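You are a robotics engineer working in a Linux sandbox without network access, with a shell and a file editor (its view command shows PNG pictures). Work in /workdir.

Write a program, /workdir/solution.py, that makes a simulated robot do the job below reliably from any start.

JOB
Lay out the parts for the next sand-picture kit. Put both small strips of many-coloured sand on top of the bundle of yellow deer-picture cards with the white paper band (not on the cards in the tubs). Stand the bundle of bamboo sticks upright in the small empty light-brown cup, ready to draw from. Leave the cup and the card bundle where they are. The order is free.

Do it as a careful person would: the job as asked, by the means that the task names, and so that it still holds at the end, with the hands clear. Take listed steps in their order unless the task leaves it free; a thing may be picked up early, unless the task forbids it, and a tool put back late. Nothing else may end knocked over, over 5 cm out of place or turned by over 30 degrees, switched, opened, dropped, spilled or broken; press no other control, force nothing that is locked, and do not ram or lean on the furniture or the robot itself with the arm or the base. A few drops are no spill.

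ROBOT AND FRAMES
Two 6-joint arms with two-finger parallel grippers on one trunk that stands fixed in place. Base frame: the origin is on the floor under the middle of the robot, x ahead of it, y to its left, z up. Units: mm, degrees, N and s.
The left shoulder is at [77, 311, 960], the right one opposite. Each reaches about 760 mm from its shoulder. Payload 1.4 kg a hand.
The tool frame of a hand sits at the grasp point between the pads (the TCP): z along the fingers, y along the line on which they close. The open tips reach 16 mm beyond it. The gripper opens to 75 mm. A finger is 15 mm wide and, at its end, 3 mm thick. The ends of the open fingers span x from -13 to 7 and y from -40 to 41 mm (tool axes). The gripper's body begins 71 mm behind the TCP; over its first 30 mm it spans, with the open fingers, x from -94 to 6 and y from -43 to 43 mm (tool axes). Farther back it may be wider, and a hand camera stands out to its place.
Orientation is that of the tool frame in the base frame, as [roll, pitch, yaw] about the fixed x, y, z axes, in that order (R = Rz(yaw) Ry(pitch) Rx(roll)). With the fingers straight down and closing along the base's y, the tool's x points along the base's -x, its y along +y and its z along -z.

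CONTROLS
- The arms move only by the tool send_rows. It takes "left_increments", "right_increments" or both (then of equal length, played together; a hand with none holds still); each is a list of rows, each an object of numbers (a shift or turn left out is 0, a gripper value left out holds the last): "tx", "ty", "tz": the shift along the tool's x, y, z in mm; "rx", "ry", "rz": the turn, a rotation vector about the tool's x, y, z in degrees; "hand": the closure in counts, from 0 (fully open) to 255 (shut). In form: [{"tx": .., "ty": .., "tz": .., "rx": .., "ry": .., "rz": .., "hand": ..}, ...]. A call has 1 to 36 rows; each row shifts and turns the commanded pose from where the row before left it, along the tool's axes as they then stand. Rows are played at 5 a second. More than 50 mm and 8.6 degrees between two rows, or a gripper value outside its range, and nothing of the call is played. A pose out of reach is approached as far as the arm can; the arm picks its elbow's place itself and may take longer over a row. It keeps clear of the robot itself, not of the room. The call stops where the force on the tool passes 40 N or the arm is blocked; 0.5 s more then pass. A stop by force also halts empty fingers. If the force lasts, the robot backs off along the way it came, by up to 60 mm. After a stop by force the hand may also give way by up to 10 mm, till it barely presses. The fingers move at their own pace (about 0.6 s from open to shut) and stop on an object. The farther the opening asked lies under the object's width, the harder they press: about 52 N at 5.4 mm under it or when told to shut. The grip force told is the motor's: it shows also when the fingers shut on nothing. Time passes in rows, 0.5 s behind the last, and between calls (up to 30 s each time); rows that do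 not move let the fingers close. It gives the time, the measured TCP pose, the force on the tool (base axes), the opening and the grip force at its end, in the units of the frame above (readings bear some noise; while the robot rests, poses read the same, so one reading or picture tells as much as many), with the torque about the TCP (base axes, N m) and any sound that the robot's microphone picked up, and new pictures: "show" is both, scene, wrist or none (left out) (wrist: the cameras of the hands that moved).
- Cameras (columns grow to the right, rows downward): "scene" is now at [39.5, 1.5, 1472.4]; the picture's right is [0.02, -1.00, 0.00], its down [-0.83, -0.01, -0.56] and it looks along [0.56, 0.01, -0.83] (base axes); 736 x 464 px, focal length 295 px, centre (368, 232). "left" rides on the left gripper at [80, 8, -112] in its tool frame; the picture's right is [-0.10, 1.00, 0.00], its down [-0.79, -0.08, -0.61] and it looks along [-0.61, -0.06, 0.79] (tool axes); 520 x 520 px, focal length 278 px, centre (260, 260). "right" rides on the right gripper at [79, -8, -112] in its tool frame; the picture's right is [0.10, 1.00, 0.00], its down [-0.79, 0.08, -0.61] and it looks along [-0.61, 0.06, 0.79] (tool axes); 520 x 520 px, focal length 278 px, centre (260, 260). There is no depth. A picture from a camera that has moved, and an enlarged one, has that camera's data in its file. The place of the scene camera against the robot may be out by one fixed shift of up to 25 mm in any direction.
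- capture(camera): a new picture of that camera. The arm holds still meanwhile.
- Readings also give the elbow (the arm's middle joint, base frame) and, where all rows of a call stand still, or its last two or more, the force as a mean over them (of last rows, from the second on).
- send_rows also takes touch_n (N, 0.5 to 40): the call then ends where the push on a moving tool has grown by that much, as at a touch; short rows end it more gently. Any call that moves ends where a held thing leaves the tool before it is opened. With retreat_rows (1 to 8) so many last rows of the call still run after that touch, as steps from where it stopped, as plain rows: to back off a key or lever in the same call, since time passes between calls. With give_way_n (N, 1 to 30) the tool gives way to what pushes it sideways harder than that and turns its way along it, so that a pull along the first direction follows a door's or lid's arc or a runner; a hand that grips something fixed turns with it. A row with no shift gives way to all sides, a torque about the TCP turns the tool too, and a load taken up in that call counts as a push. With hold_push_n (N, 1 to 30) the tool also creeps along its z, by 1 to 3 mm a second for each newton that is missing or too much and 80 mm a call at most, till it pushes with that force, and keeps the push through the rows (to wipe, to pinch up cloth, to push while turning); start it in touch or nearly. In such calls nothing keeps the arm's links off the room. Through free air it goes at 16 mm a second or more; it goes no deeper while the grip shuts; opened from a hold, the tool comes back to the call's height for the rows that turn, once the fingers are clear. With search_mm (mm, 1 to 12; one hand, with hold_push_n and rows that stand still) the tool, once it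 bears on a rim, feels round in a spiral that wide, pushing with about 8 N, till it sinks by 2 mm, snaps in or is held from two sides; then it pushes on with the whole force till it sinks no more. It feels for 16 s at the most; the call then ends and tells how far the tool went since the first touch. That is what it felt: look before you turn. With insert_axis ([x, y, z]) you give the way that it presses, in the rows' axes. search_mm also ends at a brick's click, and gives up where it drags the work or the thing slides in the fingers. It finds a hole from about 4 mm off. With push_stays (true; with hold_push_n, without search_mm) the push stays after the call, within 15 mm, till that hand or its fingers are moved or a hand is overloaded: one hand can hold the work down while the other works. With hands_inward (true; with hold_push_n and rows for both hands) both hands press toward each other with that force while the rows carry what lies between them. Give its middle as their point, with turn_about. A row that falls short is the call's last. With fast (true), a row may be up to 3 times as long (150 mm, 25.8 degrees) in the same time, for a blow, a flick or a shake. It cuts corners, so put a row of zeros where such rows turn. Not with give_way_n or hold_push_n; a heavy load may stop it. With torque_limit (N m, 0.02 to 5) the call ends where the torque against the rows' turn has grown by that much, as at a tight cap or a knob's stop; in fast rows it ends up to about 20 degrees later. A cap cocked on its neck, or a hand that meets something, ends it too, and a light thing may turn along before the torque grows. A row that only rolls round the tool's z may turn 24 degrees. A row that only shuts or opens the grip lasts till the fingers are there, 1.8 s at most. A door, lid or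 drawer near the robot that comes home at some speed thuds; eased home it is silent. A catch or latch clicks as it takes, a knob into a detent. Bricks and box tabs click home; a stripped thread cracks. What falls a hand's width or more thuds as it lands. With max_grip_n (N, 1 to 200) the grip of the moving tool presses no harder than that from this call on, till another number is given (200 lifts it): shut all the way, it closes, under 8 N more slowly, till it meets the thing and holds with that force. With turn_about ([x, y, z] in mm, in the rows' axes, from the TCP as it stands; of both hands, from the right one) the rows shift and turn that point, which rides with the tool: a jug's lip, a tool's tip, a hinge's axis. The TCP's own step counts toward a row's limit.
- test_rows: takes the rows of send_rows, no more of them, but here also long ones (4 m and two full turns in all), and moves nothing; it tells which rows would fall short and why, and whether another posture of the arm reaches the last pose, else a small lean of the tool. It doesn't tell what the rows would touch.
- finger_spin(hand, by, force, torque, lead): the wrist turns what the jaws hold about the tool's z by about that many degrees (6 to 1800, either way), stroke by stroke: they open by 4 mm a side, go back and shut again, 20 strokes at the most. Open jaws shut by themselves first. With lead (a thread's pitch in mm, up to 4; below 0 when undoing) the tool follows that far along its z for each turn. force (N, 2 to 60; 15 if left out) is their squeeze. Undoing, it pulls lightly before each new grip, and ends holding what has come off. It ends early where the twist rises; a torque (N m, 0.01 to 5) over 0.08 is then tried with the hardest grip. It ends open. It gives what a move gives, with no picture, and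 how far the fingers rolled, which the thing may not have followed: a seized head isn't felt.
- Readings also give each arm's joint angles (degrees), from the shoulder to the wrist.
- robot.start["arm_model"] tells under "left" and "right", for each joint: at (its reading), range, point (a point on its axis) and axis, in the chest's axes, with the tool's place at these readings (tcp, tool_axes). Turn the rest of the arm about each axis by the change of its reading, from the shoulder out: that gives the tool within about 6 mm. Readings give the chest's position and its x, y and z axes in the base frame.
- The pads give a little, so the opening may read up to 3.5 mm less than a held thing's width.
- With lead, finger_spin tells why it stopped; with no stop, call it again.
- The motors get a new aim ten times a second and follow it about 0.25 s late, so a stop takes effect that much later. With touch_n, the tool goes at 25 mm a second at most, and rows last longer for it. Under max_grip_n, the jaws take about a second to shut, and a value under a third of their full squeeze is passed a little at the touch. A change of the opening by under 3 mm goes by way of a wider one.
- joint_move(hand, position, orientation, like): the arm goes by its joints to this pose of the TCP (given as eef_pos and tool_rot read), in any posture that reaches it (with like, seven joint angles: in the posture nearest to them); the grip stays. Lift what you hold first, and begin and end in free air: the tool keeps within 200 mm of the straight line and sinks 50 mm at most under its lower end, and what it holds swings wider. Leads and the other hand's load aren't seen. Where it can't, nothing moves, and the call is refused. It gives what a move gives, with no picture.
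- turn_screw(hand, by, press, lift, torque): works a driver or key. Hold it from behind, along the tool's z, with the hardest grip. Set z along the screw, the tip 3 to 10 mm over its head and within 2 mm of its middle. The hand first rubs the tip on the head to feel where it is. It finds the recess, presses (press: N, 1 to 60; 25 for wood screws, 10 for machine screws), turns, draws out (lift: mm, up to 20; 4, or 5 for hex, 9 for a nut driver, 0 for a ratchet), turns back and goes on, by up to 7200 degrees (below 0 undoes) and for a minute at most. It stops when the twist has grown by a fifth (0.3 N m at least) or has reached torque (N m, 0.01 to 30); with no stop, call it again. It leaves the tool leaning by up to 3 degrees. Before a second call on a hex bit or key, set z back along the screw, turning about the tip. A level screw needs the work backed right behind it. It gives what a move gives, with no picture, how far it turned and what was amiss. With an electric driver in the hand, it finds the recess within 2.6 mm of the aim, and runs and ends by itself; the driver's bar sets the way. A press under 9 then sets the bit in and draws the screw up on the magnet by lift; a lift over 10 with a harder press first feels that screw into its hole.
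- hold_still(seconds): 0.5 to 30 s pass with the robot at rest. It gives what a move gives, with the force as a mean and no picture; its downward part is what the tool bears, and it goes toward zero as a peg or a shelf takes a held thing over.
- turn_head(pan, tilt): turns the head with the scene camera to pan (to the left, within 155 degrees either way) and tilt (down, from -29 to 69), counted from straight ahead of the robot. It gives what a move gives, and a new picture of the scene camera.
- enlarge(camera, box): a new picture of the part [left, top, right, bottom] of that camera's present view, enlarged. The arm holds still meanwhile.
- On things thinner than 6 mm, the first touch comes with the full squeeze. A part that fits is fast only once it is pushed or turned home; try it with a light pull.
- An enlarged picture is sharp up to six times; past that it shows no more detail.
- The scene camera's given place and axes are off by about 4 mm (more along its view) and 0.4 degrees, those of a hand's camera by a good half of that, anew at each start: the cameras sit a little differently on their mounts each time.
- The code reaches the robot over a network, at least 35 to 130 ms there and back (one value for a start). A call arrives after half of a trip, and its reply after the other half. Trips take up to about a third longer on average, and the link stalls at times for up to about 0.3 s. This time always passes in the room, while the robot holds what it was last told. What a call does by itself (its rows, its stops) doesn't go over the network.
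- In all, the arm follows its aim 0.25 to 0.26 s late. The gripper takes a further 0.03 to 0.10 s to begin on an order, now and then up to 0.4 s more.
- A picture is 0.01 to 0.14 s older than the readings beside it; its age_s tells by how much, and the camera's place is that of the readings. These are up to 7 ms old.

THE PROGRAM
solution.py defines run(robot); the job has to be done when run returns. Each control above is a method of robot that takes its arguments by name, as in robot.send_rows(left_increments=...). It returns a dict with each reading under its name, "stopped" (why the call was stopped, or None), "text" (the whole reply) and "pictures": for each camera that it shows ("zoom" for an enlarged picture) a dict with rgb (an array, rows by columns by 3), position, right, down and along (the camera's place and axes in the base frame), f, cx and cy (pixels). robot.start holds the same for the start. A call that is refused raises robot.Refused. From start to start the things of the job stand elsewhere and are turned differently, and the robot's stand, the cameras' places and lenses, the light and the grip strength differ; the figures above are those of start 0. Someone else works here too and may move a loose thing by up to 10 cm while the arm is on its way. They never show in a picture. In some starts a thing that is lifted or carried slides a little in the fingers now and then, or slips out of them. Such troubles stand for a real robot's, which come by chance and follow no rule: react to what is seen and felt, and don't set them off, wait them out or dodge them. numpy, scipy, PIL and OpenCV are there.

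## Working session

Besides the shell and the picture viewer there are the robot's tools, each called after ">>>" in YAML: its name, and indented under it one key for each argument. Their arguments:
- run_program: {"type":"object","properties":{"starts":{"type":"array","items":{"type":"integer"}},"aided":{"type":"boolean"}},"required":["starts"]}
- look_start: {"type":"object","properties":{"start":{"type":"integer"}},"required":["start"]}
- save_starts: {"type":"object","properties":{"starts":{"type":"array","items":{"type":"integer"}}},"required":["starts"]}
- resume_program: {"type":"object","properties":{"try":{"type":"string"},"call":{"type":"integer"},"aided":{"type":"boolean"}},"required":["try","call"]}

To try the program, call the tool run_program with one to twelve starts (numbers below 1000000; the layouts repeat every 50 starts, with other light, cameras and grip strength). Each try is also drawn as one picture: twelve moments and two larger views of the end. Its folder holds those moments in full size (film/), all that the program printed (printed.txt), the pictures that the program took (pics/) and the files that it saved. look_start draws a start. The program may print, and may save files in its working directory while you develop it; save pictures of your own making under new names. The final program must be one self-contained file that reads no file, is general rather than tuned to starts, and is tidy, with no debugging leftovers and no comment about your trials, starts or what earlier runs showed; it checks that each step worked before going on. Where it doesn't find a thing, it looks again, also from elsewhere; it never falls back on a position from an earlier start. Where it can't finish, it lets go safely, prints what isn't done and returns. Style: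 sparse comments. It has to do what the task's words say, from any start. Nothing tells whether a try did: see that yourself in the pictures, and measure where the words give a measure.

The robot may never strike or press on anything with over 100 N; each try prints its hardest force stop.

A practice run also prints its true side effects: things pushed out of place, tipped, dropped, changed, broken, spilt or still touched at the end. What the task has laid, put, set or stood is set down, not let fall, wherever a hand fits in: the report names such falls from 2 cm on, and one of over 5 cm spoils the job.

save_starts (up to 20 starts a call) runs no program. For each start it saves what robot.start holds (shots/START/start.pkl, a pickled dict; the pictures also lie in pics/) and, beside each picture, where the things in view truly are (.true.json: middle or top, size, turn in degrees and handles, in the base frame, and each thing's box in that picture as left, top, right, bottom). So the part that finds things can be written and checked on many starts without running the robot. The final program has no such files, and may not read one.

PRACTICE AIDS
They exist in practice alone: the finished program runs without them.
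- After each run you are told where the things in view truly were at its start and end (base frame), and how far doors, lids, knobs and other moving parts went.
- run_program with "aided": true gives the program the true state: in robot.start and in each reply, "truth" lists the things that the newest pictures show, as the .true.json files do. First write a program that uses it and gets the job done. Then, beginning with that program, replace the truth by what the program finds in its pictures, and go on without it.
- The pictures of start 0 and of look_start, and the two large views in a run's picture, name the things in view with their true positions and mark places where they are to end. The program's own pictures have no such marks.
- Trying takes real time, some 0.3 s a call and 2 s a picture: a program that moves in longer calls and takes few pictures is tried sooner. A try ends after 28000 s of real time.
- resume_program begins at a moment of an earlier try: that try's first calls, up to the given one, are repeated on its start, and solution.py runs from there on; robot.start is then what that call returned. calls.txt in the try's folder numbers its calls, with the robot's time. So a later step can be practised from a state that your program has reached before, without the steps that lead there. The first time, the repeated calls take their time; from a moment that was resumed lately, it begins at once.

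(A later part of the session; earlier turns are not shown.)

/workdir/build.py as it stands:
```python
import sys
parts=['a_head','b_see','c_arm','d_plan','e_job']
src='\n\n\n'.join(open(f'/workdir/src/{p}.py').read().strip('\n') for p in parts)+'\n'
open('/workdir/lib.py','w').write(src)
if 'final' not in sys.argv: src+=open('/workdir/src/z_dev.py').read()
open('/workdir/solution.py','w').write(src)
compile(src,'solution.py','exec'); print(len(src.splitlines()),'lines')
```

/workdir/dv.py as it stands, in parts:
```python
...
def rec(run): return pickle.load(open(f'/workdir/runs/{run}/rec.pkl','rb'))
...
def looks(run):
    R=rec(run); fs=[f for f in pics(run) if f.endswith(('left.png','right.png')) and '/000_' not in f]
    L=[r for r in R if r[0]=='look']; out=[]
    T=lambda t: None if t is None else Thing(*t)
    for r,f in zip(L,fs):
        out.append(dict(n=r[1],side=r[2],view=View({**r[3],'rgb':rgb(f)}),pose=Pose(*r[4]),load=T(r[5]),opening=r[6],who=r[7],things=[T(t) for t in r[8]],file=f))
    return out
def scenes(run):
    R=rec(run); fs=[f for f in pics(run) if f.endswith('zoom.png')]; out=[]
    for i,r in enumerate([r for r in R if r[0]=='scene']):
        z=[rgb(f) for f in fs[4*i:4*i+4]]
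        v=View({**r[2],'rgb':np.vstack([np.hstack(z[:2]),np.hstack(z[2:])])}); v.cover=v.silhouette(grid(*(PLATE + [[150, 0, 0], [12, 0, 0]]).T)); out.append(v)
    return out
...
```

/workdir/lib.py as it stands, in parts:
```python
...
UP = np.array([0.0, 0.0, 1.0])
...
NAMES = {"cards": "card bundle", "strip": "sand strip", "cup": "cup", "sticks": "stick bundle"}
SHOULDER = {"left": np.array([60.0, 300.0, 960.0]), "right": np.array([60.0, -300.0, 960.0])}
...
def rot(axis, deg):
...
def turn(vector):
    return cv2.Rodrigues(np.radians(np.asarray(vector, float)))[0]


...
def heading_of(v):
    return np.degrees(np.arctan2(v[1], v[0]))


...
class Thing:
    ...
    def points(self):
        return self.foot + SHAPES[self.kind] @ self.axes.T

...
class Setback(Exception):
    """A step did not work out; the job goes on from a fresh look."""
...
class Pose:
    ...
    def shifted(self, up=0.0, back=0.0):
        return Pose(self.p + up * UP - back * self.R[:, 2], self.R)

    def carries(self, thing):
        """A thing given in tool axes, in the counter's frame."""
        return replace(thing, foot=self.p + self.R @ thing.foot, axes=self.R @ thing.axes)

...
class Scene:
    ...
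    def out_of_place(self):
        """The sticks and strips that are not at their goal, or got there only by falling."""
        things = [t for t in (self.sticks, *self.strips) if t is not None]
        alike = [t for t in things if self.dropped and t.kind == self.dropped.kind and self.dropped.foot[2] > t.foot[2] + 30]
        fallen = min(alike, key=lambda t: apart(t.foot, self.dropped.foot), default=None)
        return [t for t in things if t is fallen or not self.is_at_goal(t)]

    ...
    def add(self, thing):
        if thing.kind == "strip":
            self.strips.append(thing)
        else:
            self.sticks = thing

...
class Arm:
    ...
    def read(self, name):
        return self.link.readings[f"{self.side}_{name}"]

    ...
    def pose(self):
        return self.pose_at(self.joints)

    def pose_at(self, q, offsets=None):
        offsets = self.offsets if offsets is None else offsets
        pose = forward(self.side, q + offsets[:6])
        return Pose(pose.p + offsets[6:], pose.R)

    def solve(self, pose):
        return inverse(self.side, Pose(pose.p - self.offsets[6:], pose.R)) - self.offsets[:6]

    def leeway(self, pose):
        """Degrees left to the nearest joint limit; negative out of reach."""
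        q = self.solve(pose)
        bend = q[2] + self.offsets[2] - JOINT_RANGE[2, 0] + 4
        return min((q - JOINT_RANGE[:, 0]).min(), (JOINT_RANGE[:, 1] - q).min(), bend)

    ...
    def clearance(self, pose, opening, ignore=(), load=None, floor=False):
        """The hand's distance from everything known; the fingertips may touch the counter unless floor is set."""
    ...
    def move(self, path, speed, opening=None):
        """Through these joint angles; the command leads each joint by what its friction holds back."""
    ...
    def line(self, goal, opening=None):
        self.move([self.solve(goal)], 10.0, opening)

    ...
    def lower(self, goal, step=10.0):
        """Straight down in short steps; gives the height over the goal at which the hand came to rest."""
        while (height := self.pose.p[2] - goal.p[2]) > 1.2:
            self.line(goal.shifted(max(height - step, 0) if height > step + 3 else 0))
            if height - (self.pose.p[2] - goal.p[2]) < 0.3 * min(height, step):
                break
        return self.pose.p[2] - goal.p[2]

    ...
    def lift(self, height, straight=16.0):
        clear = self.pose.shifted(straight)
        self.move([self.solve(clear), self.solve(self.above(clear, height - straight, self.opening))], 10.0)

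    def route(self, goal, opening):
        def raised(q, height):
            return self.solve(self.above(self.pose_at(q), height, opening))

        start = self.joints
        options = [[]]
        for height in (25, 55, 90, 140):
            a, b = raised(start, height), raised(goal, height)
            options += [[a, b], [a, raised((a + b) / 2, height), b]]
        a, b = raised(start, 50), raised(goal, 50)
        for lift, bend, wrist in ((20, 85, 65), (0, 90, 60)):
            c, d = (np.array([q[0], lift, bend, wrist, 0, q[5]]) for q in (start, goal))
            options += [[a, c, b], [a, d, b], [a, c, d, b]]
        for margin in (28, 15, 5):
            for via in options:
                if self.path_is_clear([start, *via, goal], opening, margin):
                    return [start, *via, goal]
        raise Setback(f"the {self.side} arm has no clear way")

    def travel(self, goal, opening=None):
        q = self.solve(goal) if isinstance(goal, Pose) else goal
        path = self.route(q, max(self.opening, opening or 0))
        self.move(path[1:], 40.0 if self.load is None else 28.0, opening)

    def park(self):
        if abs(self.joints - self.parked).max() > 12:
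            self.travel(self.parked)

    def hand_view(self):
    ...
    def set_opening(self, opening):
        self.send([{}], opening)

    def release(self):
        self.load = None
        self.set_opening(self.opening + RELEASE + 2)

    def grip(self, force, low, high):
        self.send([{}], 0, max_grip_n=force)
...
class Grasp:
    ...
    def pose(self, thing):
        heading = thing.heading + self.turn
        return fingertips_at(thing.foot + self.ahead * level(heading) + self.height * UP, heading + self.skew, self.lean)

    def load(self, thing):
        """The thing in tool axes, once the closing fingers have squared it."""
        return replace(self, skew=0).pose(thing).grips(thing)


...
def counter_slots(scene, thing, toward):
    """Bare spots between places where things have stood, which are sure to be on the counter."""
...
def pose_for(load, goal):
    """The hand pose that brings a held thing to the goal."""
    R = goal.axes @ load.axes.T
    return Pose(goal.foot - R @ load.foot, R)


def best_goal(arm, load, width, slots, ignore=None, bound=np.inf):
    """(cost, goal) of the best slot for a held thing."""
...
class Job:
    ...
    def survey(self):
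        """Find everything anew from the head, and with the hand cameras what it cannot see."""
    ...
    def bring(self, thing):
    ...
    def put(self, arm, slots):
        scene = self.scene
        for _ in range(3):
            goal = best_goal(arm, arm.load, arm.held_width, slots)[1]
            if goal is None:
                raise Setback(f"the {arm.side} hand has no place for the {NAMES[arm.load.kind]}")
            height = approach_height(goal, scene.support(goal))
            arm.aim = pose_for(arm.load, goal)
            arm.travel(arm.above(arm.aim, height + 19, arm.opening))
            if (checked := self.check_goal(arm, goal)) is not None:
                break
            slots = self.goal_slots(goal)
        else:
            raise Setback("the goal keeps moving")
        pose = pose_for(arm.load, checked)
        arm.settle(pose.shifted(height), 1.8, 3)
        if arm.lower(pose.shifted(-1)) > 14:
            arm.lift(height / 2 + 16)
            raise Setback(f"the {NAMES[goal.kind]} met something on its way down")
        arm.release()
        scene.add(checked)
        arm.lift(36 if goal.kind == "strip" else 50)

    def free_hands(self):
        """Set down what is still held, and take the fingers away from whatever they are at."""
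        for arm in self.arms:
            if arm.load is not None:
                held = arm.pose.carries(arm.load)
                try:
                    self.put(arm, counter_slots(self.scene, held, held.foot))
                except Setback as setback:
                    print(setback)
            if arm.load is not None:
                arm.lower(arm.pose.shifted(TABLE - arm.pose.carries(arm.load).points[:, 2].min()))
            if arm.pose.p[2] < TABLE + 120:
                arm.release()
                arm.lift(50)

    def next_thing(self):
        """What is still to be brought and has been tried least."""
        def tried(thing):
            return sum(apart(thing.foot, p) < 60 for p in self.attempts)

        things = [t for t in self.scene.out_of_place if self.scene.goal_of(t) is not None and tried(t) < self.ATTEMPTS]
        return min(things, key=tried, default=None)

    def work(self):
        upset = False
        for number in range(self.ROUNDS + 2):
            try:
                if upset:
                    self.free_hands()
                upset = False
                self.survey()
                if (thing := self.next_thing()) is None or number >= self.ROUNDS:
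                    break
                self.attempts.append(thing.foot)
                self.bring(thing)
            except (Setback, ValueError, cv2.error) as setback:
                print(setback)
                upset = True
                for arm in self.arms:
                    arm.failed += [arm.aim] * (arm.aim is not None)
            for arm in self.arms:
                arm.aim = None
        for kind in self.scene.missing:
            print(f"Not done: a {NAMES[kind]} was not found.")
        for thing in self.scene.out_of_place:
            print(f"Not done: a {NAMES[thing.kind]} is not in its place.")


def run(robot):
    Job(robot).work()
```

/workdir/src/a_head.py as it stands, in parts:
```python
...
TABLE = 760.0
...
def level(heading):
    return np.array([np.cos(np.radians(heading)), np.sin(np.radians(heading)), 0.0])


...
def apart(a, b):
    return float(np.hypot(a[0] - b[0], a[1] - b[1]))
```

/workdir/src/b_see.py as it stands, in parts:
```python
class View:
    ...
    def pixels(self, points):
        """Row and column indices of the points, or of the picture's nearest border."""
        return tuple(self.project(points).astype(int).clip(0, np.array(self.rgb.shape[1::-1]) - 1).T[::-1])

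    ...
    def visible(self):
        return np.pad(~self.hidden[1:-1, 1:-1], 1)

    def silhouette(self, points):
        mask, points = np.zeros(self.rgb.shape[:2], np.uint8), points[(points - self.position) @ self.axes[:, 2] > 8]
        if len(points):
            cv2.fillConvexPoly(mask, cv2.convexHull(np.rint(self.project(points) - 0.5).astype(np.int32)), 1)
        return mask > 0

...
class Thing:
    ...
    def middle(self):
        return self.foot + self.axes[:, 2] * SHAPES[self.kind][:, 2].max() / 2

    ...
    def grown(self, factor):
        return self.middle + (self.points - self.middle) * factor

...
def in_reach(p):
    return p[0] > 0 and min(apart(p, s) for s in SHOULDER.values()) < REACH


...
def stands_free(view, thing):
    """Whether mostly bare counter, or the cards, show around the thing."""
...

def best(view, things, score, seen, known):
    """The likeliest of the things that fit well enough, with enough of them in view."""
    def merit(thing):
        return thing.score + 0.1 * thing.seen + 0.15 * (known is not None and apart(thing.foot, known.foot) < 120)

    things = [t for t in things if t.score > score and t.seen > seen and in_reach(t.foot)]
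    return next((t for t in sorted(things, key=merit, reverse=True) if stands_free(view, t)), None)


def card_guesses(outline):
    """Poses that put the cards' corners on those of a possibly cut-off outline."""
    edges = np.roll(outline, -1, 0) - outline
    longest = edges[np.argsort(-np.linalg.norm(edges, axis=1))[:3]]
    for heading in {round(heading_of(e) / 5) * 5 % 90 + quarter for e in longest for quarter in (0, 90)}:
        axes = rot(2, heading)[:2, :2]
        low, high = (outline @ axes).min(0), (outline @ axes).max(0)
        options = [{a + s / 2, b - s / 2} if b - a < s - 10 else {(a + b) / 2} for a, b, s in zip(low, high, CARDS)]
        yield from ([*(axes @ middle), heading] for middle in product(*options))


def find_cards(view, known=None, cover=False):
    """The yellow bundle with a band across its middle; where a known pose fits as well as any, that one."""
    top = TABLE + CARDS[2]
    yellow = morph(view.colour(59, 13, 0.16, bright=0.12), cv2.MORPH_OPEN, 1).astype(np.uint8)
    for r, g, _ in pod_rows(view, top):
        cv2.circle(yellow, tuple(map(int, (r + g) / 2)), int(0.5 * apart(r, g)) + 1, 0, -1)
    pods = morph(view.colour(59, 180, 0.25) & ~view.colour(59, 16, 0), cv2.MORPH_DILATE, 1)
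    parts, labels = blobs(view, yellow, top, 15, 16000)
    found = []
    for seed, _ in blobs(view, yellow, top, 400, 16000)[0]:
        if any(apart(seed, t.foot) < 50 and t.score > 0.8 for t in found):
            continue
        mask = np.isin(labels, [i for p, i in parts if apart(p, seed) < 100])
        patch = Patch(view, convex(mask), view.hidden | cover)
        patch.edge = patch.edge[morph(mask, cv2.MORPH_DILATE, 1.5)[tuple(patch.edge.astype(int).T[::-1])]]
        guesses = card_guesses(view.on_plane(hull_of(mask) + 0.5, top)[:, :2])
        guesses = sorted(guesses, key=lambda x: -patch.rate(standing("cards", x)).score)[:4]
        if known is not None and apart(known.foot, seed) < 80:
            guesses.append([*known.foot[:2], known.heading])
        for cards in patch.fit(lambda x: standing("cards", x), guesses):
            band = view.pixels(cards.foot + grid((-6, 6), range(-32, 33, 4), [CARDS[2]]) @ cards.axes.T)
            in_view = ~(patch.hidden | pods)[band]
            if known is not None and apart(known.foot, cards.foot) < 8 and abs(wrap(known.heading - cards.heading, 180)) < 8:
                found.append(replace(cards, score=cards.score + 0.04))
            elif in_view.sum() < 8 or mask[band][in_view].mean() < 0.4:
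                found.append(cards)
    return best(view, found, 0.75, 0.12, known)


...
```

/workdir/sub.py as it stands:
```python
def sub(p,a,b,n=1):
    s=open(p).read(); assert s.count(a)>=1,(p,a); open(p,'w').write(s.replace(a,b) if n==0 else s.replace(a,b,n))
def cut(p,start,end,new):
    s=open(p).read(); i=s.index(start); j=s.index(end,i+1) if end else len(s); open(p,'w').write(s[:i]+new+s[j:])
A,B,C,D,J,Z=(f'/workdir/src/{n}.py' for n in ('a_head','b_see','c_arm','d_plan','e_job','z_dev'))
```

View /workdir/v/m.png

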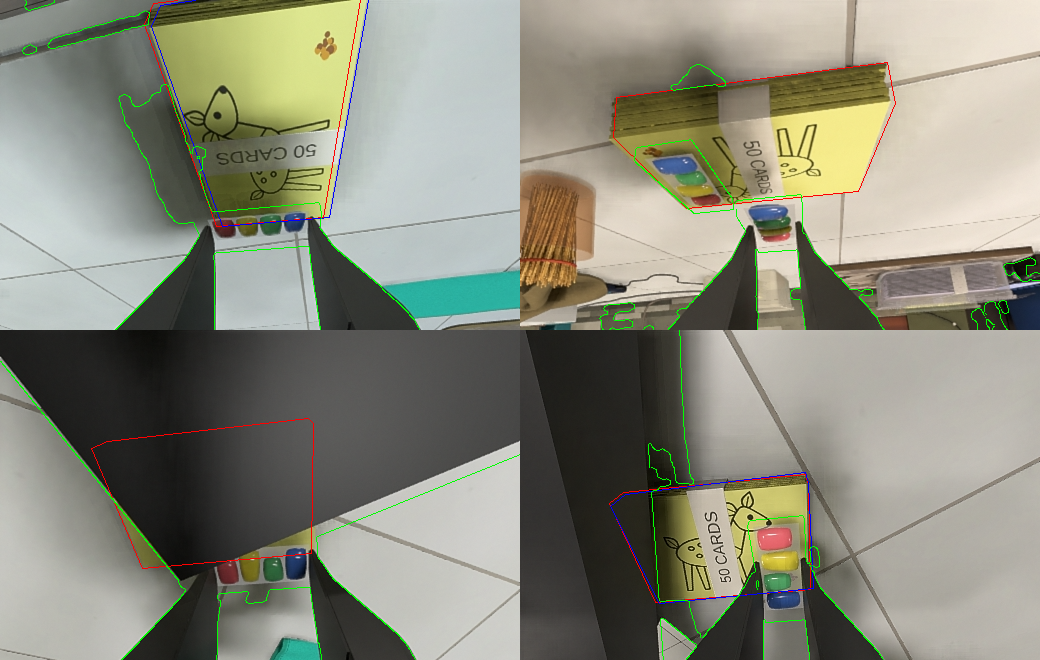

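```bash
cd /workdir; python3 - <<'E'
from dv import *
np.set_printoptions(precision=2)
l=[l for l in looks('017_start22') if l['n']==77][0]; v=l['view']; t=[t for t in l['things'] if t.kind=='cards'][0]
ring=v.pixels([[*t.middle[:2],TABLE]+85*level(a) for a in range(0,360,10)])
print(v.hsv[1][ring]); print(v.hsv[0][ring].round()); print((v.visible[ring]&~v.silhouette(t.grown(1.3))[ring]).astype(int))
print(np.percentile(v.hsv[1][:150,300:],[5,50,95]))
for run,p in(('017_start27',[724,-493]),('015_start16',[752,-501])):
    v=scenes(run)[1]; ring=v.pixels([[*p,TABLE]+50*level(a) for a in range(0,360,10)]); print(v.hsv[1][ring])
E
```

```text
[0.04 0.12 0.35 0.36 0.36 0.   0.02 0.03 0.02 0.02 0.01 0.01 0.02 0.01 0.02 0.01 0.02 0.01 0.01 0.   0.   0.01 0.03 0.05 0.05 0.04 0.06 0.07 0.07 0.47 0.63 0.66 0.57 0.43 0.07 0.  ]
[ 51.  60.  62.  61.  60. 135.  95.  81.  72.  68.  77. 151. 225. 240. 222. 200. 226. 253. 244. 287. 296.  64.  55.  51.  49.  47.  50.  47.  50.  59.  54.  37.   3.  57.  60. 115.]
[0 0 0 0 0 0 0 0 0 0 0 0 0 0 0 0 0 0 0 0 0 1 1 0 0 0 0 0 0 0 0 0 0 0 0 0]
[0.   0.01 0.52]
[0.37 0.45 0.44 0.35 0.36 0.36 0.37 0.37 0.44 0.54 0.47 0.36 0.37 0.37 0.36 0.06 0.   0.01 0.02 0.01 0.02 0.02 0.01 0.02 0.05 0.02 0.03 0.03 0.03 0.06 0.39 0.39 0.41 0.45 0.37 0.35]
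[0.4  0.44 0.34 0.36 0.36 0.37 0.36 0.36 0.4  0.64 0.56 0.37 0.36 0.37 0.38 0.21 0.01 0.01 0.03 0.01 0.01 0.   0.   0.01 0.02 0.07 0.01 0.02 0.02 0.07 0.38 0.41 0.45 0.51 0.37 0.35]
```

```bash
cd /workdir; python3 - <<'E'
from sub import *
cut(B,"def best(view, things","def card_guesses",'''def best(view, things, score, seen, known):
    """The likeliest of the things that fit well enough, with enough of them in view."""
    def moved(thing):
        return np.inf if known is None else apart(thing.foot, known.foot)

    things = [t for t in things if t.score > score and t.seen > seen and in_reach(t.foot)]
    things.sort(key=lambda t: t.score + 0.1 * t.seen + 0.15 * (moved(t) < 120), reverse=True)
    return next((t for t in things if moved(t) < 20 or stands_free(view, t)), None)


''')
sub(B,"return best(view, found, 0.75, 0.12, known)","return best(view, found, 0.84, 0.12, known)")
E
python3 build.py; grep -v "truth" runs/017_start5/log.txt | grep "plan\|card_slots\|SETB\|free_hands\|coloured" | cut -c1-170
```

```text
1518 lines
     plan 24 slots ('left', Grasp(cost=0.7055999999999999, width=30.0, spare=36, turn=315, lean=21, ahead=0, height=49, skew=0.0)) 1.9s
     plan 24 slots ('left', Grasp(cost=0.7055999999999999, width=30.0, spare=36, turn=315, lean=21, ahead=0, height=49, skew=0.0)) 1.0s
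     card_slots 58 13.6s
     plan 58 slots ('left', Grasp(cost=2.5, width=np.float64(54.0), spare=20, turn=90, lean=0, ahead=0, height=0.5, skew=0)) 1.3s
     plan 58 slots ('left', Grasp(cost=2.5, width=np.float64(54.0), spare=20, turn=90, lean=0, ahead=0, height=0.5, skew=0)) 1.6s
     card_slots 300 0.1s
     plan 300 slots ('left', Grasp(cost=2.5, width=np.float64(54.0), spare=20, turn=270, lean=0, ahead=0, height=0.5, skew=0)) 33.6s
     plan 300 slots ('left', Grasp(cost=2.5, width=np.float64(54.0), spare=20, turn=270, lean=0, ahead=0, height=0.5, skew=0)) 28.8s
     coloured_share 0.40
  !! SETBACK in check_goal the card bundle is not where it was
 79 t195 l free_hands>put>travel                    via0 p[223.3 498.9 807.6] err[-0.9  0.2 -1.9] tip31.6 F[-2.3 -3.   1.3] o51.2
     coloured_share 0.00
 81 t197 l free_hands>put>settle>line               via0 p[223.5 495.9 788.7] err[-0.7 -2.8 -1.8] tip12.7 F[-2.8 -1.7  3.4] o51.2
 82 t198 l free_hands>put>settle>line               via0 p[225.2 500.5 791.7] err[1.  1.8 1.2] tip15.7 F[ 2.9  2.5 -2.5] o51.2
 83 t199 l free_hands>put>settle>line               via0 p[223.7 497.2 789.5] err[-0.5 -1.5 -1. ] tip13.5 F[ 1.6  2.6 -0.8] o51.2
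 84 t200 l free_hands>put>lower>line                via0 p[223.3 496.7 778.3] err[-1.  -2.  -1.2] tip2.2 F[-1.  -0.1  3.6] o51.2
 85 t201 l free_hands>put>lower>line                via0 p[224.1 498.  777. ] err[-0.1 -0.7  1.5] tip0.9 F[-2.6 -2.5  4.7] o51.2
 86 t202 l free_hands>put>lower>line                via0 p[224.  498.2 777.1] err[-0.2 -0.5  1.6] tip1.0 F[0.1 0.1 4. ] o51.2
 88 t205 l free_hands>put>lift                      via1 p[222.8 501.  814.1] err[2.8 0.3 0.3] tip38.1 F[-0.9 -0.3 -2.1] o64.0
 90 t208 l free_hands>lift                          via1 p[224.9 500.  864.5] err[ 1.3 -1.5 -0.7] tip88.5 F[-0.4 -0.4 -1.8] o75.1
     card_slots 300 0.0s
     plan 300 slots ('left', Grasp(cost=3.0020661157024793, width=np.float64(54.0), spare=20, turn=270, lean=-9, ahead=0, height=0.5, skew=0)) 29.8s
     plan 300 slots ('left', Grasp(cost=3.0020661157024793, width=np.float64(54.0), spare=20, turn=270, lean=-9, ahead=0, height=0.5, skew=0)) 39.6s
     coloured_share 0.93
```

>>> run_program:
  starts: [29,52,53,54,55,56,57,58]
  aided: true

```text
start 29: the program ran to its end; ended at 150 s after 93 calls; force stops 0; side effects: none; picture: runs/018_start29/film.png
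truly, at the start (base frame, mm): sand strip middle [521.0, 171.0, 763.0], turned 12.0 degrees; card bundle middle [288.0, 54.0, 770.0], turned 85.0 degrees; sand strip middle [585.0, 103.0, 763.0], turned 59.0 degrees; stick bundle middle [448.0, -153.0, 792.0], turned -79.0 degrees; stick cup top [481.0, -19.0, 764.0], turned 100.0 degrees; stick cup middle [481.0, -19.0, 784.0], turned 100.0 degrees; top stock drawer middle [490.0, -120.0, 614.0], slid to 0.0 (shut 0.0, open 475.0); green mat middle [598.0, 486.0, 761.0]; small usb plug middle [446.0, 777.0, 763.0], turned -30.0 degrees
truly, at the end (base frame, mm): sand strip middle [291.0, 82.0, 783.0], turned -6.0 degrees; card bundle middle [288.0, 54.0, 770.0], turned 85.0 degrees; sand strip middle [286.0, 40.0, 783.0], turned -5.0 degrees; stick bundle middle [481.0, -19.0, 796.0], turned -64.0 degrees; stick cup top [481.0, -19.0, 764.0], turned 100.0 degrees
truly, parts that move: top stock drawer slides from 0 (shut) to 475 (open) mm: 0 at the start, 0 to 0 on the way, 0 at the end; second stock drawer slides from 0 (shut) to 475 (open) mm: 0 at the start, 0 to 0 on the way, 0 at the end

start 52: the program ran to its end; ended at 145 s after 90 calls; force stops 0; side effects: none; picture: runs/018_start52/film.png
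truly, at the start (base frame, mm): sand strip middle [467.0, 140.0, 763.0], turned 112.0 degrees; card bundle middle [443.0, -87.0, 770.0], turned 12.0 degrees; sand strip middle [568.0, -22.0, 763.0], turned 55.0 degrees; stick bundle middle [389.0, -360.0, 792.0], turned 161.0 degrees; stick cup top [347.0, -202.0, 764.0], turned -162.0 degrees; stick cup middle [347.0, -202.0, 784.0], turned -162.0 degrees; green mat middle [548.0, 436.0, 761.0]; small usb plug middle [396.0, 727.0, 763.0], turned -30.0 degrees
truly, at the end (base frame, mm): sand strip middle [465.0, -83.0, 783.0], turned 102.0 degrees; card bundle middle [443.0, -87.0, 770.0], turned 12.0 degrees; sand strip middle [419.0, -98.0, 783.0], turned 105.0 degrees; stick bundle middle [347.0, -203.0, 796.0], turned -169.0 degrees; stick cup top [347.0, -202.0, 764.0], turned -162.0 degrees

start 53: the program ran to its end; ended at 143 s after 89 calls; force stops 0; side effects: none; picture: runs/018_start53/film.png
truly, at the start (base frame, mm): sand strip middle [489.0, 190.0, 763.0], turned -90.0 degrees; card bundle middle [419.0, 42.0, 770.0], turned 78.0 degrees; sand strip middle [598.0, 109.0, 763.0], turned 13.0 degrees; stick bundle middle [445.0, -250.0, 792.0], turned 174.0 degrees; stick cup top [485.0, -140.0, 764.0], turned -175.0 degrees; stick cup middle [485.0, -140.0, 784.0], turned -175.0 degrees; small usb plug middle [496.0, 727.0, 763.0], turned -30.0 degrees; top stock drawer middle [540.0, -170.0, 614.0], slid to 0.0 (shut 0.0, open 475.0); green mat middle [648.0, 436.0, 761.0]
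truly, at the end (base frame, mm): sand strip middle [417.0, 71.0, 783.0], turned -12.0 degrees; card bundle middle [419.0, 42.0, 770.0], turned 78.0 degrees; sand strip middle [415.0, 30.0, 783.0], turned -12.0 degrees; stick bundle middle [485.0, -139.0, 796.0], turned 174.0 degrees; stick cup top [485.0, -140.0, 764.0], turned -175.0 degrees
truly, parts that move: top stock drawer slides from 0 (shut) to 475 (open) mm: 0 at the start, 0 to 0 on the way, 0 at the end; second stock drawer slides from 0 (shut) to 475 (open) mm: 0 at the start, 0 to 0 on the way, 0 at the end

start 54: the program ran to its end; ended at 152 s after 97 calls; force stops 0; side effects: none; picture: runs/018_start54/film.png
truly, at the start (base frame, mm): sand strip middle [506.0, 349.0, 763.0], turned 132.0 degrees; card bundle middle [313.0, 40.0, 770.0], turned -132.0 degrees; sand strip middle [628.0, -29.0, 763.0], turned 118.0 degrees; stick bundle middle [458.0, -287.0, 792.0], turned 160.0 degrees; stick cup top [378.0, -144.0, 764.0], turned 97.0 degrees; stick cup middle [378.0, -144.0, 784.0], turned 97.0 degrees; olive towel middle [645.0, -450.0, 781.0]
truly, at the end (base frame, mm): sand strip middle [296.0, 22.0, 783.0], turned 139.0 degrees; card bundle middle [310.0, 38.0, 770.0], turned -132.0 degrees; sand strip middle [324.0, 57.0, 783.0], turned 139.0 degrees; stick bundle middle [376.0, -144.0, 796.0], turned -170.0 degrees; stick cup top [378.0, -144.0, 764.0], turned 97.0 degrees

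start 55: the program ran to its end; ended at 218 s after 87 calls; force stops 0; side effects: none; picture: runs/018_start55/film.png
truly, at the start (base frame, mm): sand strip middle [223.0, 544.0, 763.0], turned 25.0 degrees; card bundle middle [161.0, 431.0, 770.0], turned -21.0 degrees; sand strip middle [320.0, 424.0, 763.0], turned 76.0 degrees; stick bundle middle [469.0, -26.0, 792.0], turned 75.0 degrees; stick cup top [260.0, 206.0, 764.0], turned -170.0 degrees; stick cup middle [260.0, 206.0, 784.0], turned -170.0 degrees; green mat middle [114.0, 731.0, 761.0]; clear bag middle [541.0, 755.0, 830.0]
truly, at the end (base frame, mm): sand strip middle [212.0, 418.0, 783.0], turned 67.0 degrees; card bundle middle [171.0, 427.0, 770.0], turned -23.0 degrees; sand strip middle [153.0, 457.0, 783.0], turned 157.0 degrees; stick bundle middle [257.0, 205.0, 796.0], turned 76.0 degrees; stick cup top [256.0, 204.0, 764.0], turned -171.0 degrees; green mat middle [114.0, 731.0, 761.0]
truly, parts that move: top stock drawer slides from 0 (shut) to 475 (open) mm: 0 at the start, 0 to 0 on the way, 0 at the end; second stock drawer slides from 0 (shut) to 475 (open) mm: 0 at the start, 0 to 0 on the way, 0 at the end

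start 56: the program ran to its end; ended at 187 s after 113 calls; force stops 0; side effects: none; picture: runs/018_start56/film.png
truly, at the start (base frame, mm): sand strip middle [534.0, 130.0, 763.0], turned 41.0 degrees; card bundle middle [374.0, 63.0, 770.0], turned -100.0 degrees; sand strip middle [634.0, 51.0, 763.0], turned 21.0 degrees; stick bundle middle [362.0, -209.0, 792.0], turned 149.0 degrees; stick cup top [362.0, -112.0, 764.0], turned 108.0 degrees; stick cup middle [362.0, -112.0, 784.0], turned 108.0 degrees; green mat middle [548.0, 436.0, 761.0]; small usb plug middle [396.0, 727.0, 763.0], turned -30.0 degrees
truly, at the end (base frame, mm): sand strip middle [375.0, 96.0, 783.0], turned -9.0 degrees; card bundle middle [374.0, 63.0, 770.0], turned -99.0 degrees; sand strip middle [371.0, 52.0, 783.0], turned -9.0 degrees; stick bundle middle [362.0, -112.0, 796.0], turned 164.0 degrees; stick cup top [362.0, -112.0, 764.0], turned 108.0 degrees
the sand strip slipped out of the fingers

start 57: the program ran to its end; ended at 166 s after 101 calls; force stops 0; side effects: none; picture: runs/018_start57/film.png
truly, at the start (base frame, mm): sand strip middle [669.0, 97.0, 763.0], turned 150.0 degrees; card bundle middle [410.0, 42.0, 770.0], turned 159.0 degrees; sand strip middle [519.0, -7.0, 763.0], turned -1.0 degrees; stick bundle middle [441.0, -228.0, 792.0], turned 65.0 degrees; stick cup top [499.0, -122.0, 764.0], turned 19.0 degrees; stick cup middle [499.0, -122.0, 784.0], turned 19.0 degrees; green mat middle [598.0, 436.0, 761.0]; small usb plug middle [446.0, 727.0, 763.0], turned -30.0 degrees; top stock drawer middle [490.0, -170.0, 614.0], slid to 0.0 (shut 0.0, open 475.0)
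truly, at the end (base frame, mm): sand strip middle [425.0, 40.0, 783.0], turned 68.0 degrees; card bundle middle [410.0, 42.0, 770.0], turned 159.0 degrees; sand strip middle [384.0, 50.0, 783.0], turned 69.0 degrees; stick bundle middle [501.0, -119.0, 796.0], turned 62.0 degrees; stick cup top [499.0, -122.0, 764.0], turned 19.0 degrees
truly, parts that move: top stock drawer slides from 0 (shut) to 475 (open) mm: 0 at the start, 0 to 0 on the way, 0 at the end; second stock drawer slides from 0 (shut) to 475 (open) mm: 0 at the start, 0 to 0 on the way, 0 at the end

start 58: the program ran to its end; ended at 146 s after 90 calls; force stops 0; side effects: none; picture: runs/018_start58/film.png
truly, at the start (base frame, mm): sand strip middle [567.0, 135.0, 763.0], turned -54.0 degrees; card bundle middle [333.0, 93.0, 770.0], turned -113.0 degrees; sand strip middle [481.0, -93.0, 763.0], turned -143.0 degrees; stick bundle middle [331.0, -376.0, 792.0], turned 167.0 degrees; stick cup top [307.0, -156.0, 764.0], turned 11.0 degrees; stick cup middle [307.0, -156.0, 784.0], turned 11.0 degrees; green mat middle [548.0, 436.0, 761.0]; small usb plug middle [396.0, 727.0, 763.0], turned -30.0 degrees
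truly, at the end (base frame, mm): sand strip middle [334.0, 104.0, 783.0], turned -24.0 degrees; card bundle middle [331.0, 88.0, 770.0], turned -113.0 degrees; sand strip middle [317.0, 63.0, 783.0], turned 157.0 degrees; stick bundle middle [308.0, -155.0, 796.0], turned -147.0 degrees; stick cup top [307.0, -156.0, 764.0], turned 11.0 degrees
```

```bash
cd /workdir; cat > nudge.py <<'E'
from dv import *
import sys
for run in sys.argv[1:]:
    run=run.strip('/').split('/')[-1]; R=rec(run); last={}; who={r[1]:r[2] for r in R if r[0]=='move'}; o=[]
    for r in R:
        if r[0]!='call': continue
        for t in r[4].get('truth',[]):
            if t['name'] in('card bundle','stick cup'):
                p=np.array(t.get('centre',t.get('top'))[:2])
                if t['name'] in last and apart(p,last[t['name']])>1.9: o.append(f"{r[1]} {t['name'][:5]} {p-last[t['name']]} {'>'.join(who.get(r[1],r[2]).split('>')[-3:])}")
                last[t['name']]=p
    if o: print(run,' | '.join(o))
E
python3 nudge.py runs/01[678]_start*; grep -v "truth \(stick\|card\)" runs/018_start56/log.txt | grep -B8 -A12 SETBACK | cut -c1-180; python3 - <<'E'
from dv import *
for r in rec('018_start56'):
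    if r[0]=='call' and r[4].get('stopped'): print(r[1],r[4]['stopped'],r[4]['text'][:300])
E
```

```text
016_start24 53 card  [-3.  0.] send_rows
016_start5 59 card  [1. 3.] send_rows | 86 card  [-30. -21.] free_hands>lower>line | 87 card  [-2. -3.] free_hands>lower>line
017_start27 79 card  [ 2. -4.] send_rows
017_start29 55 stick [-17.   7.] bring>put>travel
017_start5 57 card  [1. 5.] send_rows | 115 card  [ 3. -1.] send_rows
018_start54 90 card  [-3. -2.] send_rows
018_start55 28 stick [-3. -2.] send_rows | 52 card  [ 5. -2.] send_rows | 77 card  [ 5. -2.] send_rows
018_start58 83 card  [-2. -5.] send_rows
 74 t128 l bring>take>lower>line                    via0 p[607.8  33.9 778.5] err[ 0.8 -0.9  4.7] tip3.7 F[-0.5  0.3  0.7] o43.1
     lowered to 4.7
    grip True o21.0
 77 t134 l bring>take>lift                          via1 p[609.   33.4 814.4] err[-0.8  0.8 -1.8] tip39.6 F[ 5.9 -3.8 -1.9] o21.0
 78 t137 l bring>put>travel                         via0 p[340.9  41.5 830. ] err[-1.8 -0.1  1.7] tip55.2 F[ 0.2 -1.4 -1.9] o18.5
79 STOPPED stopped in row 1 (left hand): the held thing left the tool; the commanded pose is now the measured one
      truth sand strip [375.0, 96.0, 783.0] -9.0 0
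      truth sand strip [367.0, 51.0, 783.0] -10.0 0
  !! SETBACK in look the sand strip slipped out of the fingers
 82 t141 l free_hands>lift                          via1 p[341.4  39.7 880.9] err[ 1.1 -1.5  1.5] tip106.2 F[ 1.2  0.5 -2.4] o12.7
 83 t147 l survey>park>travel                       via0 p[  26.7  504.2 1036.3] err[-2.6 -2.   2.4] tip259.6 F[ 0.   0.2 -3.9] o12.7
      truth sand strip [375.0, 96.0, 783.0] -9.0 0
      truth sand strip [367.0, 51.0, 783.0] -10.0 0
     find_cards cards [354.2  53.8 760. ] h80 z[  0.   0. 100.] sc0.99 seen1.03 0.4s
     find_cup cup [ 341.5 -122.7  760. ] h0 z[  0.   0. 100.] sc0.84 seen1.05 0.3s
     find_sticks sticks [ 345.4 -125.4  760. ] h0 z[  0.   0. 100.] sc0.92 seen1.07 0.2s
     find_strips ['strip [356.3  86.  780. ] h-9 z[  0.   0. 100.] sc0.99 seen1.00', 'strip [346.9  39.  780. ] h-10 z[  0.   0. 100.] sc1.00 seen1.00']
     card_slots 348 0.0s
     plan 348 slots ('left', Grasp(cost=0.0, width=np.float64(23.0), spare=20, turn=0, lean=0, ahead=0, height=0.5, skew=0)) 0.0s
 89 t155 l bring>look_at>travel                     via0 p[325.8  39.1 933.1] err[-1.4 -3.3  0.1] tip157.1 F[-5.9  5.3 -1.5] o74.8
      truth sand strip [375.0, 96.0, 783.0] -9.0 0
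79 stopped in row 1 (left hand): the held thing left the tool; the commanded pose is now the measured one clock: 137.4
left_eef_pos: [358.5, 46.6, 834.3]
left_tool_rot: [177.5, 49.1, 166.2]
left_ft_force: [0.0, 0.8, 0.7]
left_mean force: [2.84, -2.63, -1.02]
left_wrist_torque: [-0.03, -0.03, -0.04]
left_opening: 3.3
left_grip_force: 0.1
left_joint angles: [49.5, 15.2, 0.0, 135.1, -12.3, 118.4, 25.7]
lef
```

```bash
cd /workdir; python3 - <<'E'
from sub import *
sub(C,"self.dropped.foot[2] > t.foot[2] + 30]","self.dropped.foot[2] > t.foot[2] + 18]")
sub(C,'''    def release(self):
        self.load = None
''','''    def release(self):
        """Ease off first, or the opening fingers drag what they rest on."""
        self.line(self.pose.shifted(1.5))
        self.load = None
''')
sub(C,"    def route(self, goal, opening):","    def route(self, goal, opening, must):")
sub(C,'''        raise Setback(f"the {self.side} arm has no clear way")

    def travel(self, goal, opening=None):
        q = self.solve(goal) if isinstance(goal, Pose) else goal
        path = self.route(q, max(self.opening, opening or 0))
        self.move(path[1:], 40.0 if self.load is None else 28.0, opening)

    def park(self):
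        if abs(self.joints - self.parked).max() > 12:
            self.travel(self.parked)
''','''        if not must:
            raise Setback(f"the {self.side} arm has no clear way")
        return [start, *options[-1], goal]

    def travel(self, goal, opening=None, must=False):
        path = self.route(self.solve(goal), max(self.opening, opening or 0), must)
        self.move(path[1:], 40.0 if self.load is None else 28.0, opening)

    def park(self):
        if abs(self.joints - self.parked).max() > 12:
            self.travel(self.pose_at(self.parked), must=True)
''')
cut(J,"    def free_hands(self):","    def next_thing(",'''    def free_hands(self):
        """Set down what is still held, and take the fingers away from whatever they are at."""
        for arm in self.arms:
            if arm.load is not None:
                held = arm.pose.carries(arm.load)
                with suppress(Setback):
                    self.put(arm, counter_slots(self.scene, held, held.foot))
            if arm.load is not None:
                arm.lower(arm.pose.shifted(TABLE - arm.pose.carries(arm.load).points[:, 2].min()))
            if arm.load is not None or (arm.aim is not None and arm.pose.p[2] < TABLE + 90):
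                arm.release()
                arm.lift(50)

''')
cut(J,"    def work(self):","def run(",'''    def work(self):
        for number in range(self.ROUNDS + 3):
            try:
                self.free_hands()
                self.survey()
                if (thing := self.next_thing()) is None or number >= self.ROUNDS:
                    break
                self.attempts.append(thing.foot)
                self.bring(thing)
            except (Setback, ValueError, cv2.error) as setback:
                print(f"Trying again: {setback}.")
                for arm in self.arms:
                    if arm.aim is not None:
                        arm.failed.append(arm.aim)
                        arm.aim = None
        for kind in self.scene.missing:
            print(f"Not done: a {NAMES[kind]} was not found.")
        for thing in self.scene.out_of_place:
            print(f"Not done: a {NAMES[thing.kind]} is not in its place.")


''')
sub(J,"if arm.load is not None or (arm.aim is not None and arm.pose.p[2] < TABLE + 90):","if arm.load is not None or arm.clearance(arm.pose, arm.opening, floor=True) < 8:")
sub(J,'''        arm.lift(36 if goal.kind == "strip" else 50)
''','''        arm.lift(36 if goal.kind == "strip" else 50)
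        arm.aim = None
''')
E
cat > build.py <<'E'
import sys
parts=['a_head','b_see','c_arm','d_plan','e_job']
src='\n\n\n'.join(open(f'/workdir/src/{p}.py').read().strip('\n') for p in parts)+'\n'
open('/workdir/lib.py','w').write(src)
if 'final' not in sys.argv: src+=open('/workdir/src/z_dev.py').read()
for a in sys.argv[1:]:
    if a.endswith('.py'): src+=open(a).read()
open('/workdir/solution.py','w').write(src)
compile(src,'solution.py','exec'); print(len(src.splitlines()),'lines')
E
cat > src/i_drop.py <<'E'

# dev only: let go of the sticks and of the first strip part of the way to the goal
_done = set()
_put0 = Job.put
def _put(self, arm, slots):
    kind = arm.load.kind
    if kind not in _done:
        _done.add(kind)
        goal = best_goal(arm, arm.load, arm.held_width, slots)[1]
        aim = pose_for(arm.load, goal)
        P = arm.pose
        t = 0.35 if kind == "sticks" else 0.5
        R = turn(rot(2, heading_of(P.p - SHOULDER[arm.side]) + np.random.default_rng(int(P.p[0])).uniform(0, 360)) @ [0, 25 if kind == "sticks" else 0, 0]) @ P.R
        mid = Pose(P.p + (aim.p - P.p) * [t, t, 0] + 10 * UP, R)
        if arm.leeway(mid) < 0: mid = Pose(mid.p, P.R)
        arm.travel(mid)
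        arm.set_opening(arm.opening + 20)
        self.scene.dropped, arm.load, arm.aim = arm.pose.carries(arm.load), None, None
        raise Setback("INJECTED drop")
    return _put0(self, arm, slots)
Job.put = _put
E
python3 build.py src/i_drop.py
```

```text
1537 lines
```

>>> run_program:
  starts: [2,3,10,12,16,24]
  aided: true

```text
start 2: the program ran to its end; ended at 346 s after 217 calls; force stops 0; side effects: none; picture: runs/019_start2/film.png
truly, at the start (base frame, mm): sand strip middle [467.0, 140.0, 763.0], turned 112.0 degrees; card bundle middle [443.0, -87.0, 770.0], turned 12.0 degrees; sand strip middle [568.0, -22.0, 763.0], turned 55.0 degrees; stick bundle middle [389.0, -360.0, 792.0], turned 161.0 degrees; stick cup top [347.0, -202.0, 764.0], turned -162.0 degrees; stick cup middle [347.0, -202.0, 784.0], turned -162.0 degrees; green mat middle [548.0, 436.0, 761.0]; small usb plug middle [396.0, 727.0, 763.0], turned -30.0 degrees
truly, at the end (base frame, mm): sand strip middle [465.0, -85.0, 783.0], turned 101.0 degrees; card bundle middle [443.0, -87.0, 770.0], turned 12.0 degrees; sand strip middle [416.0, -91.0, 783.0], turned 103.0 degrees; stick bundle middle [348.0, -200.0, 796.0], turned -120.0 degrees; stick cup top [347.0, -202.0, 764.0], turned -162.0 degrees
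Trying again: INJECTED drop.
Trying again: INJECTED drop.

start 3: the program ran to its end; ended at 357 s after 208 calls; force stops 0; side effects: none; picture: runs/019_start3/film.png
truly, at the start (base frame, mm): sand strip middle [489.0, 190.0, 763.0], turned -90.0 degrees; card bundle middle [419.0, 42.0, 770.0], turned 78.0 degrees; sand strip middle [598.0, 109.0, 763.0], turned 13.0 degrees; stick bundle middle [445.0, -250.0, 792.0], turned 174.0 degrees; stick cup top [485.0, -140.0, 764.0], turned -175.0 degrees; stick cup middle [485.0, -140.0, 784.0], turned -175.0 degrees; small usb plug middle [496.0, 727.0, 763.0], turned -30.0 degrees; top stock drawer middle [540.0, -170.0, 614.0], slid to 0.0 (shut 0.0, open 475.0); green mat middle [648.0, 436.0, 761.0]
truly, at the end (base frame, mm): sand strip middle [422.0, 64.0, 783.0], turned -13.0 degrees; card bundle middle [419.0, 42.0, 770.0], turned 78.0 degrees; sand strip middle [415.0, 22.0, 783.0], turned -12.0 degrees; stick bundle middle [485.0, -139.0, 796.0], turned 45.0 degrees; stick cup top [485.0, -140.0, 764.0], turned -175.0 degrees
truly, parts that move: top stock drawer slides from 0 (shut) to 475 (open) mm: 0 at the start, 0 to 0 on the way, 0 at the end; second stock drawer slides from 0 (shut) to 475 (open) mm: 0 at the start, 0 to 0 on the way, 0 at the end; third stock drawer slides from 0 (shut) to 475 (open) mm: 0 at the start, 0 to 0 on the way, 0 at the end
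Trying again: INJECTED drop.
Trying again: the stick bundle is not where it was.
Trying again: INJECTED drop.
Trying again: the stick bundle is not where it was.
Trying again: the stick bundle slipped out of the fingers.

start 10: the program ran to its end; ended at 358 s after 202 calls; force stops 0; side effects: none; picture: runs/019_start10/film.png
truly, at the start (base frame, mm): sand strip middle [525.0, 253.0, 763.0], turned -102.0 degrees; card bundle middle [392.0, 94.0, 770.0], turned 140.0 degrees; sand strip middle [620.0, -49.0, 763.0], turned 10.0 degrees; stick bundle middle [334.0, -199.0, 792.0], turned -171.0 degrees; stick cup top [346.0, -93.0, 764.0], turned -109.0 degrees; stick cup middle [346.0, -93.0, 784.0], turned -109.0 degrees; green mat middle [548.0, 436.0, 761.0]; small usb plug middle [396.0, 727.0, 763.0], turned -30.0 degrees
truly, at the end (base frame, mm): sand strip middle [368.0, 114.0, 783.0], turned 50.0 degrees; card bundle middle [392.0, 94.0, 770.0], turned 140.0 degrees; sand strip middle [405.0, 89.0, 783.0], turned 49.0 degrees; stick bundle middle [347.0, -90.0, 796.0], turned -75.0 degrees; stick cup top [347.0, -92.0, 764.0], turned -108.0 degrees
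Trying again: INJECTED drop.
Trying again: INJECTED drop.
Trying again: the stick bundle is not where it was.

start 12: the program ran to its end; ended at 252 s after 158 calls; force stops 0; side effects: none; picture: runs/019_start12/film.png
truly, at the start (base frame, mm): sand strip middle [332.0, 190.0, 763.0], turned -90.0 degrees; card bundle middle [255.0, 133.0, 770.0], turned 103.0 degrees; sand strip middle [482.0, 79.0, 763.0], turned -92.0 degrees; stick bundle middle [394.0, -224.0, 792.0], turned 152.0 degrees; stick cup top [348.0, -118.0, 764.0], turned 40.0 degrees; stick cup middle [348.0, -118.0, 784.0], turned 40.0 degrees; green mat middle [548.0, 436.0, 761.0]
truly, at the end (base frame, mm): sand strip middle [260.0, 119.0, 783.0], turned -177.0 degrees; card bundle middle [255.0, 133.0, 770.0], turned 103.0 degrees; sand strip middle [252.0, 163.0, 783.0], turned 14.0 degrees; stick bundle middle [347.0, -114.0, 796.0], turned -90.0 degrees; stick cup top [346.0, -114.0, 764.0], turned 43.0 degrees; marker pen middle [327.0, -650.0, 769.0], turned -78.0 degrees
truly, parts that move: second stock drawer slides from 0 (shut) to 475 (open) mm: 0 at the start, 0 to 0 on the way, 0 at the end; third stock drawer slides from 0 (shut) to 475 (open) mm: 0 at the start, 0 to 0 on the way, 0 at the end
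Trying again: INJECTED drop.
Trying again: INJECTED drop.

start 16: the program ran to its end; ended at 287 s after 176 calls; force stops 0; side effects: card bundle was pushed out of place; picture: runs/019_start16/film.png
truly, at the start (base frame, mm): sand strip middle [563.0, 243.0, 763.0], turned 106.0 degrees; card bundle middle [442.0, 194.0, 770.0], turned 11.0 degrees; sand strip middle [597.0, 62.0, 763.0], turned -93.0 degrees; stick bundle middle [422.0, -244.0, 792.0], turned 26.0 degrees; stick cup top [492.0, -123.0, 764.0], turned 107.0 degrees; stick cup middle [492.0, -123.0, 784.0], turned 107.0 degrees; top stock drawer middle [540.0, -70.0, 614.0], slid to 0.0 (shut 0.0, open 475.0)
truly, at the end (base frame, mm): sand strip middle [456.0, 118.0, 783.0], turned 104.0 degrees; card bundle middle [483.0, 125.0, 770.0], turned 14.0 degrees; sand strip middle [498.0, 131.0, 783.0], turned -76.0 degrees; stick bundle middle [492.0, -123.0, 796.0], turned -135.0 degrees; stick cup top [492.0, -123.0, 764.0], turned 107.0 degrees
truly, parts that move: top stock drawer slides from 0 (shut) to 475 (open) mm: 0 at the start, 0 to 0 on the way, 0 at the end; second stock drawer slides from 0 (shut) to 475 (open) mm: 0 at the start, 0 to 0 on the way, 0 at the end; third stock drawer slides from 0 (shut) to 475 (open) mm: 0 at the start, 0 to 0 on the way, 0 at the end
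Trying again: INJECTED drop.
Trying again: the stick bundle is not where it was.
Trying again: INJECTED drop.

start 24: the program ran to its end; ended at 525 s after 308 calls; force stops 0; side effects: none; picture: runs/019_start24/film.png
truly, at the start (base frame, mm): sand strip middle [338.0, 190.0, 763.0], turned -90.0 degrees; card bundle middle [274.0, 69.0, 770.0], turned 13.0 degrees; sand strip middle [462.0, 111.0, 763.0], turned -22.0 degrees; stick bundle middle [215.0, -228.0, 792.0], turned -136.0 degrees; stick cup top [327.0, -148.0, 764.0], turned -149.0 degrees; stick cup middle [327.0, -148.0, 784.0], turned -149.0 degrees
truly, at the end (base frame, mm): sand strip middle [287.0, 70.0, 783.0], turned -76.0 degrees; card bundle middle [274.0, 69.0, 770.0], turned 13.0 degrees; sand strip middle [247.0, 61.0, 783.0], turned -77.0 degrees; stick bundle middle [285.0, -89.0, 774.0], turned -62.0 degrees; stick cup top [327.0, -148.0, 764.0], turned -149.0 degrees; marker pen middle [333.0, -650.0, 769.0], turned -78.0 degrees
truly, parts that move: top stock drawer slides from 0 (shut) to 475 (open) mm: 0 at the start, 0 to 0 on the way, 0 at the end; second stock drawer slides from 0 (shut) to 475 (open) mm: 0 at the start, 0 to 0 on the way, 0 at the end
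Trying again: INJECTED drop.
Trying again: the stick bundle is not where it was.
Trying again: INJECTED drop.
Not done: a stick bundle is not in its place.
```

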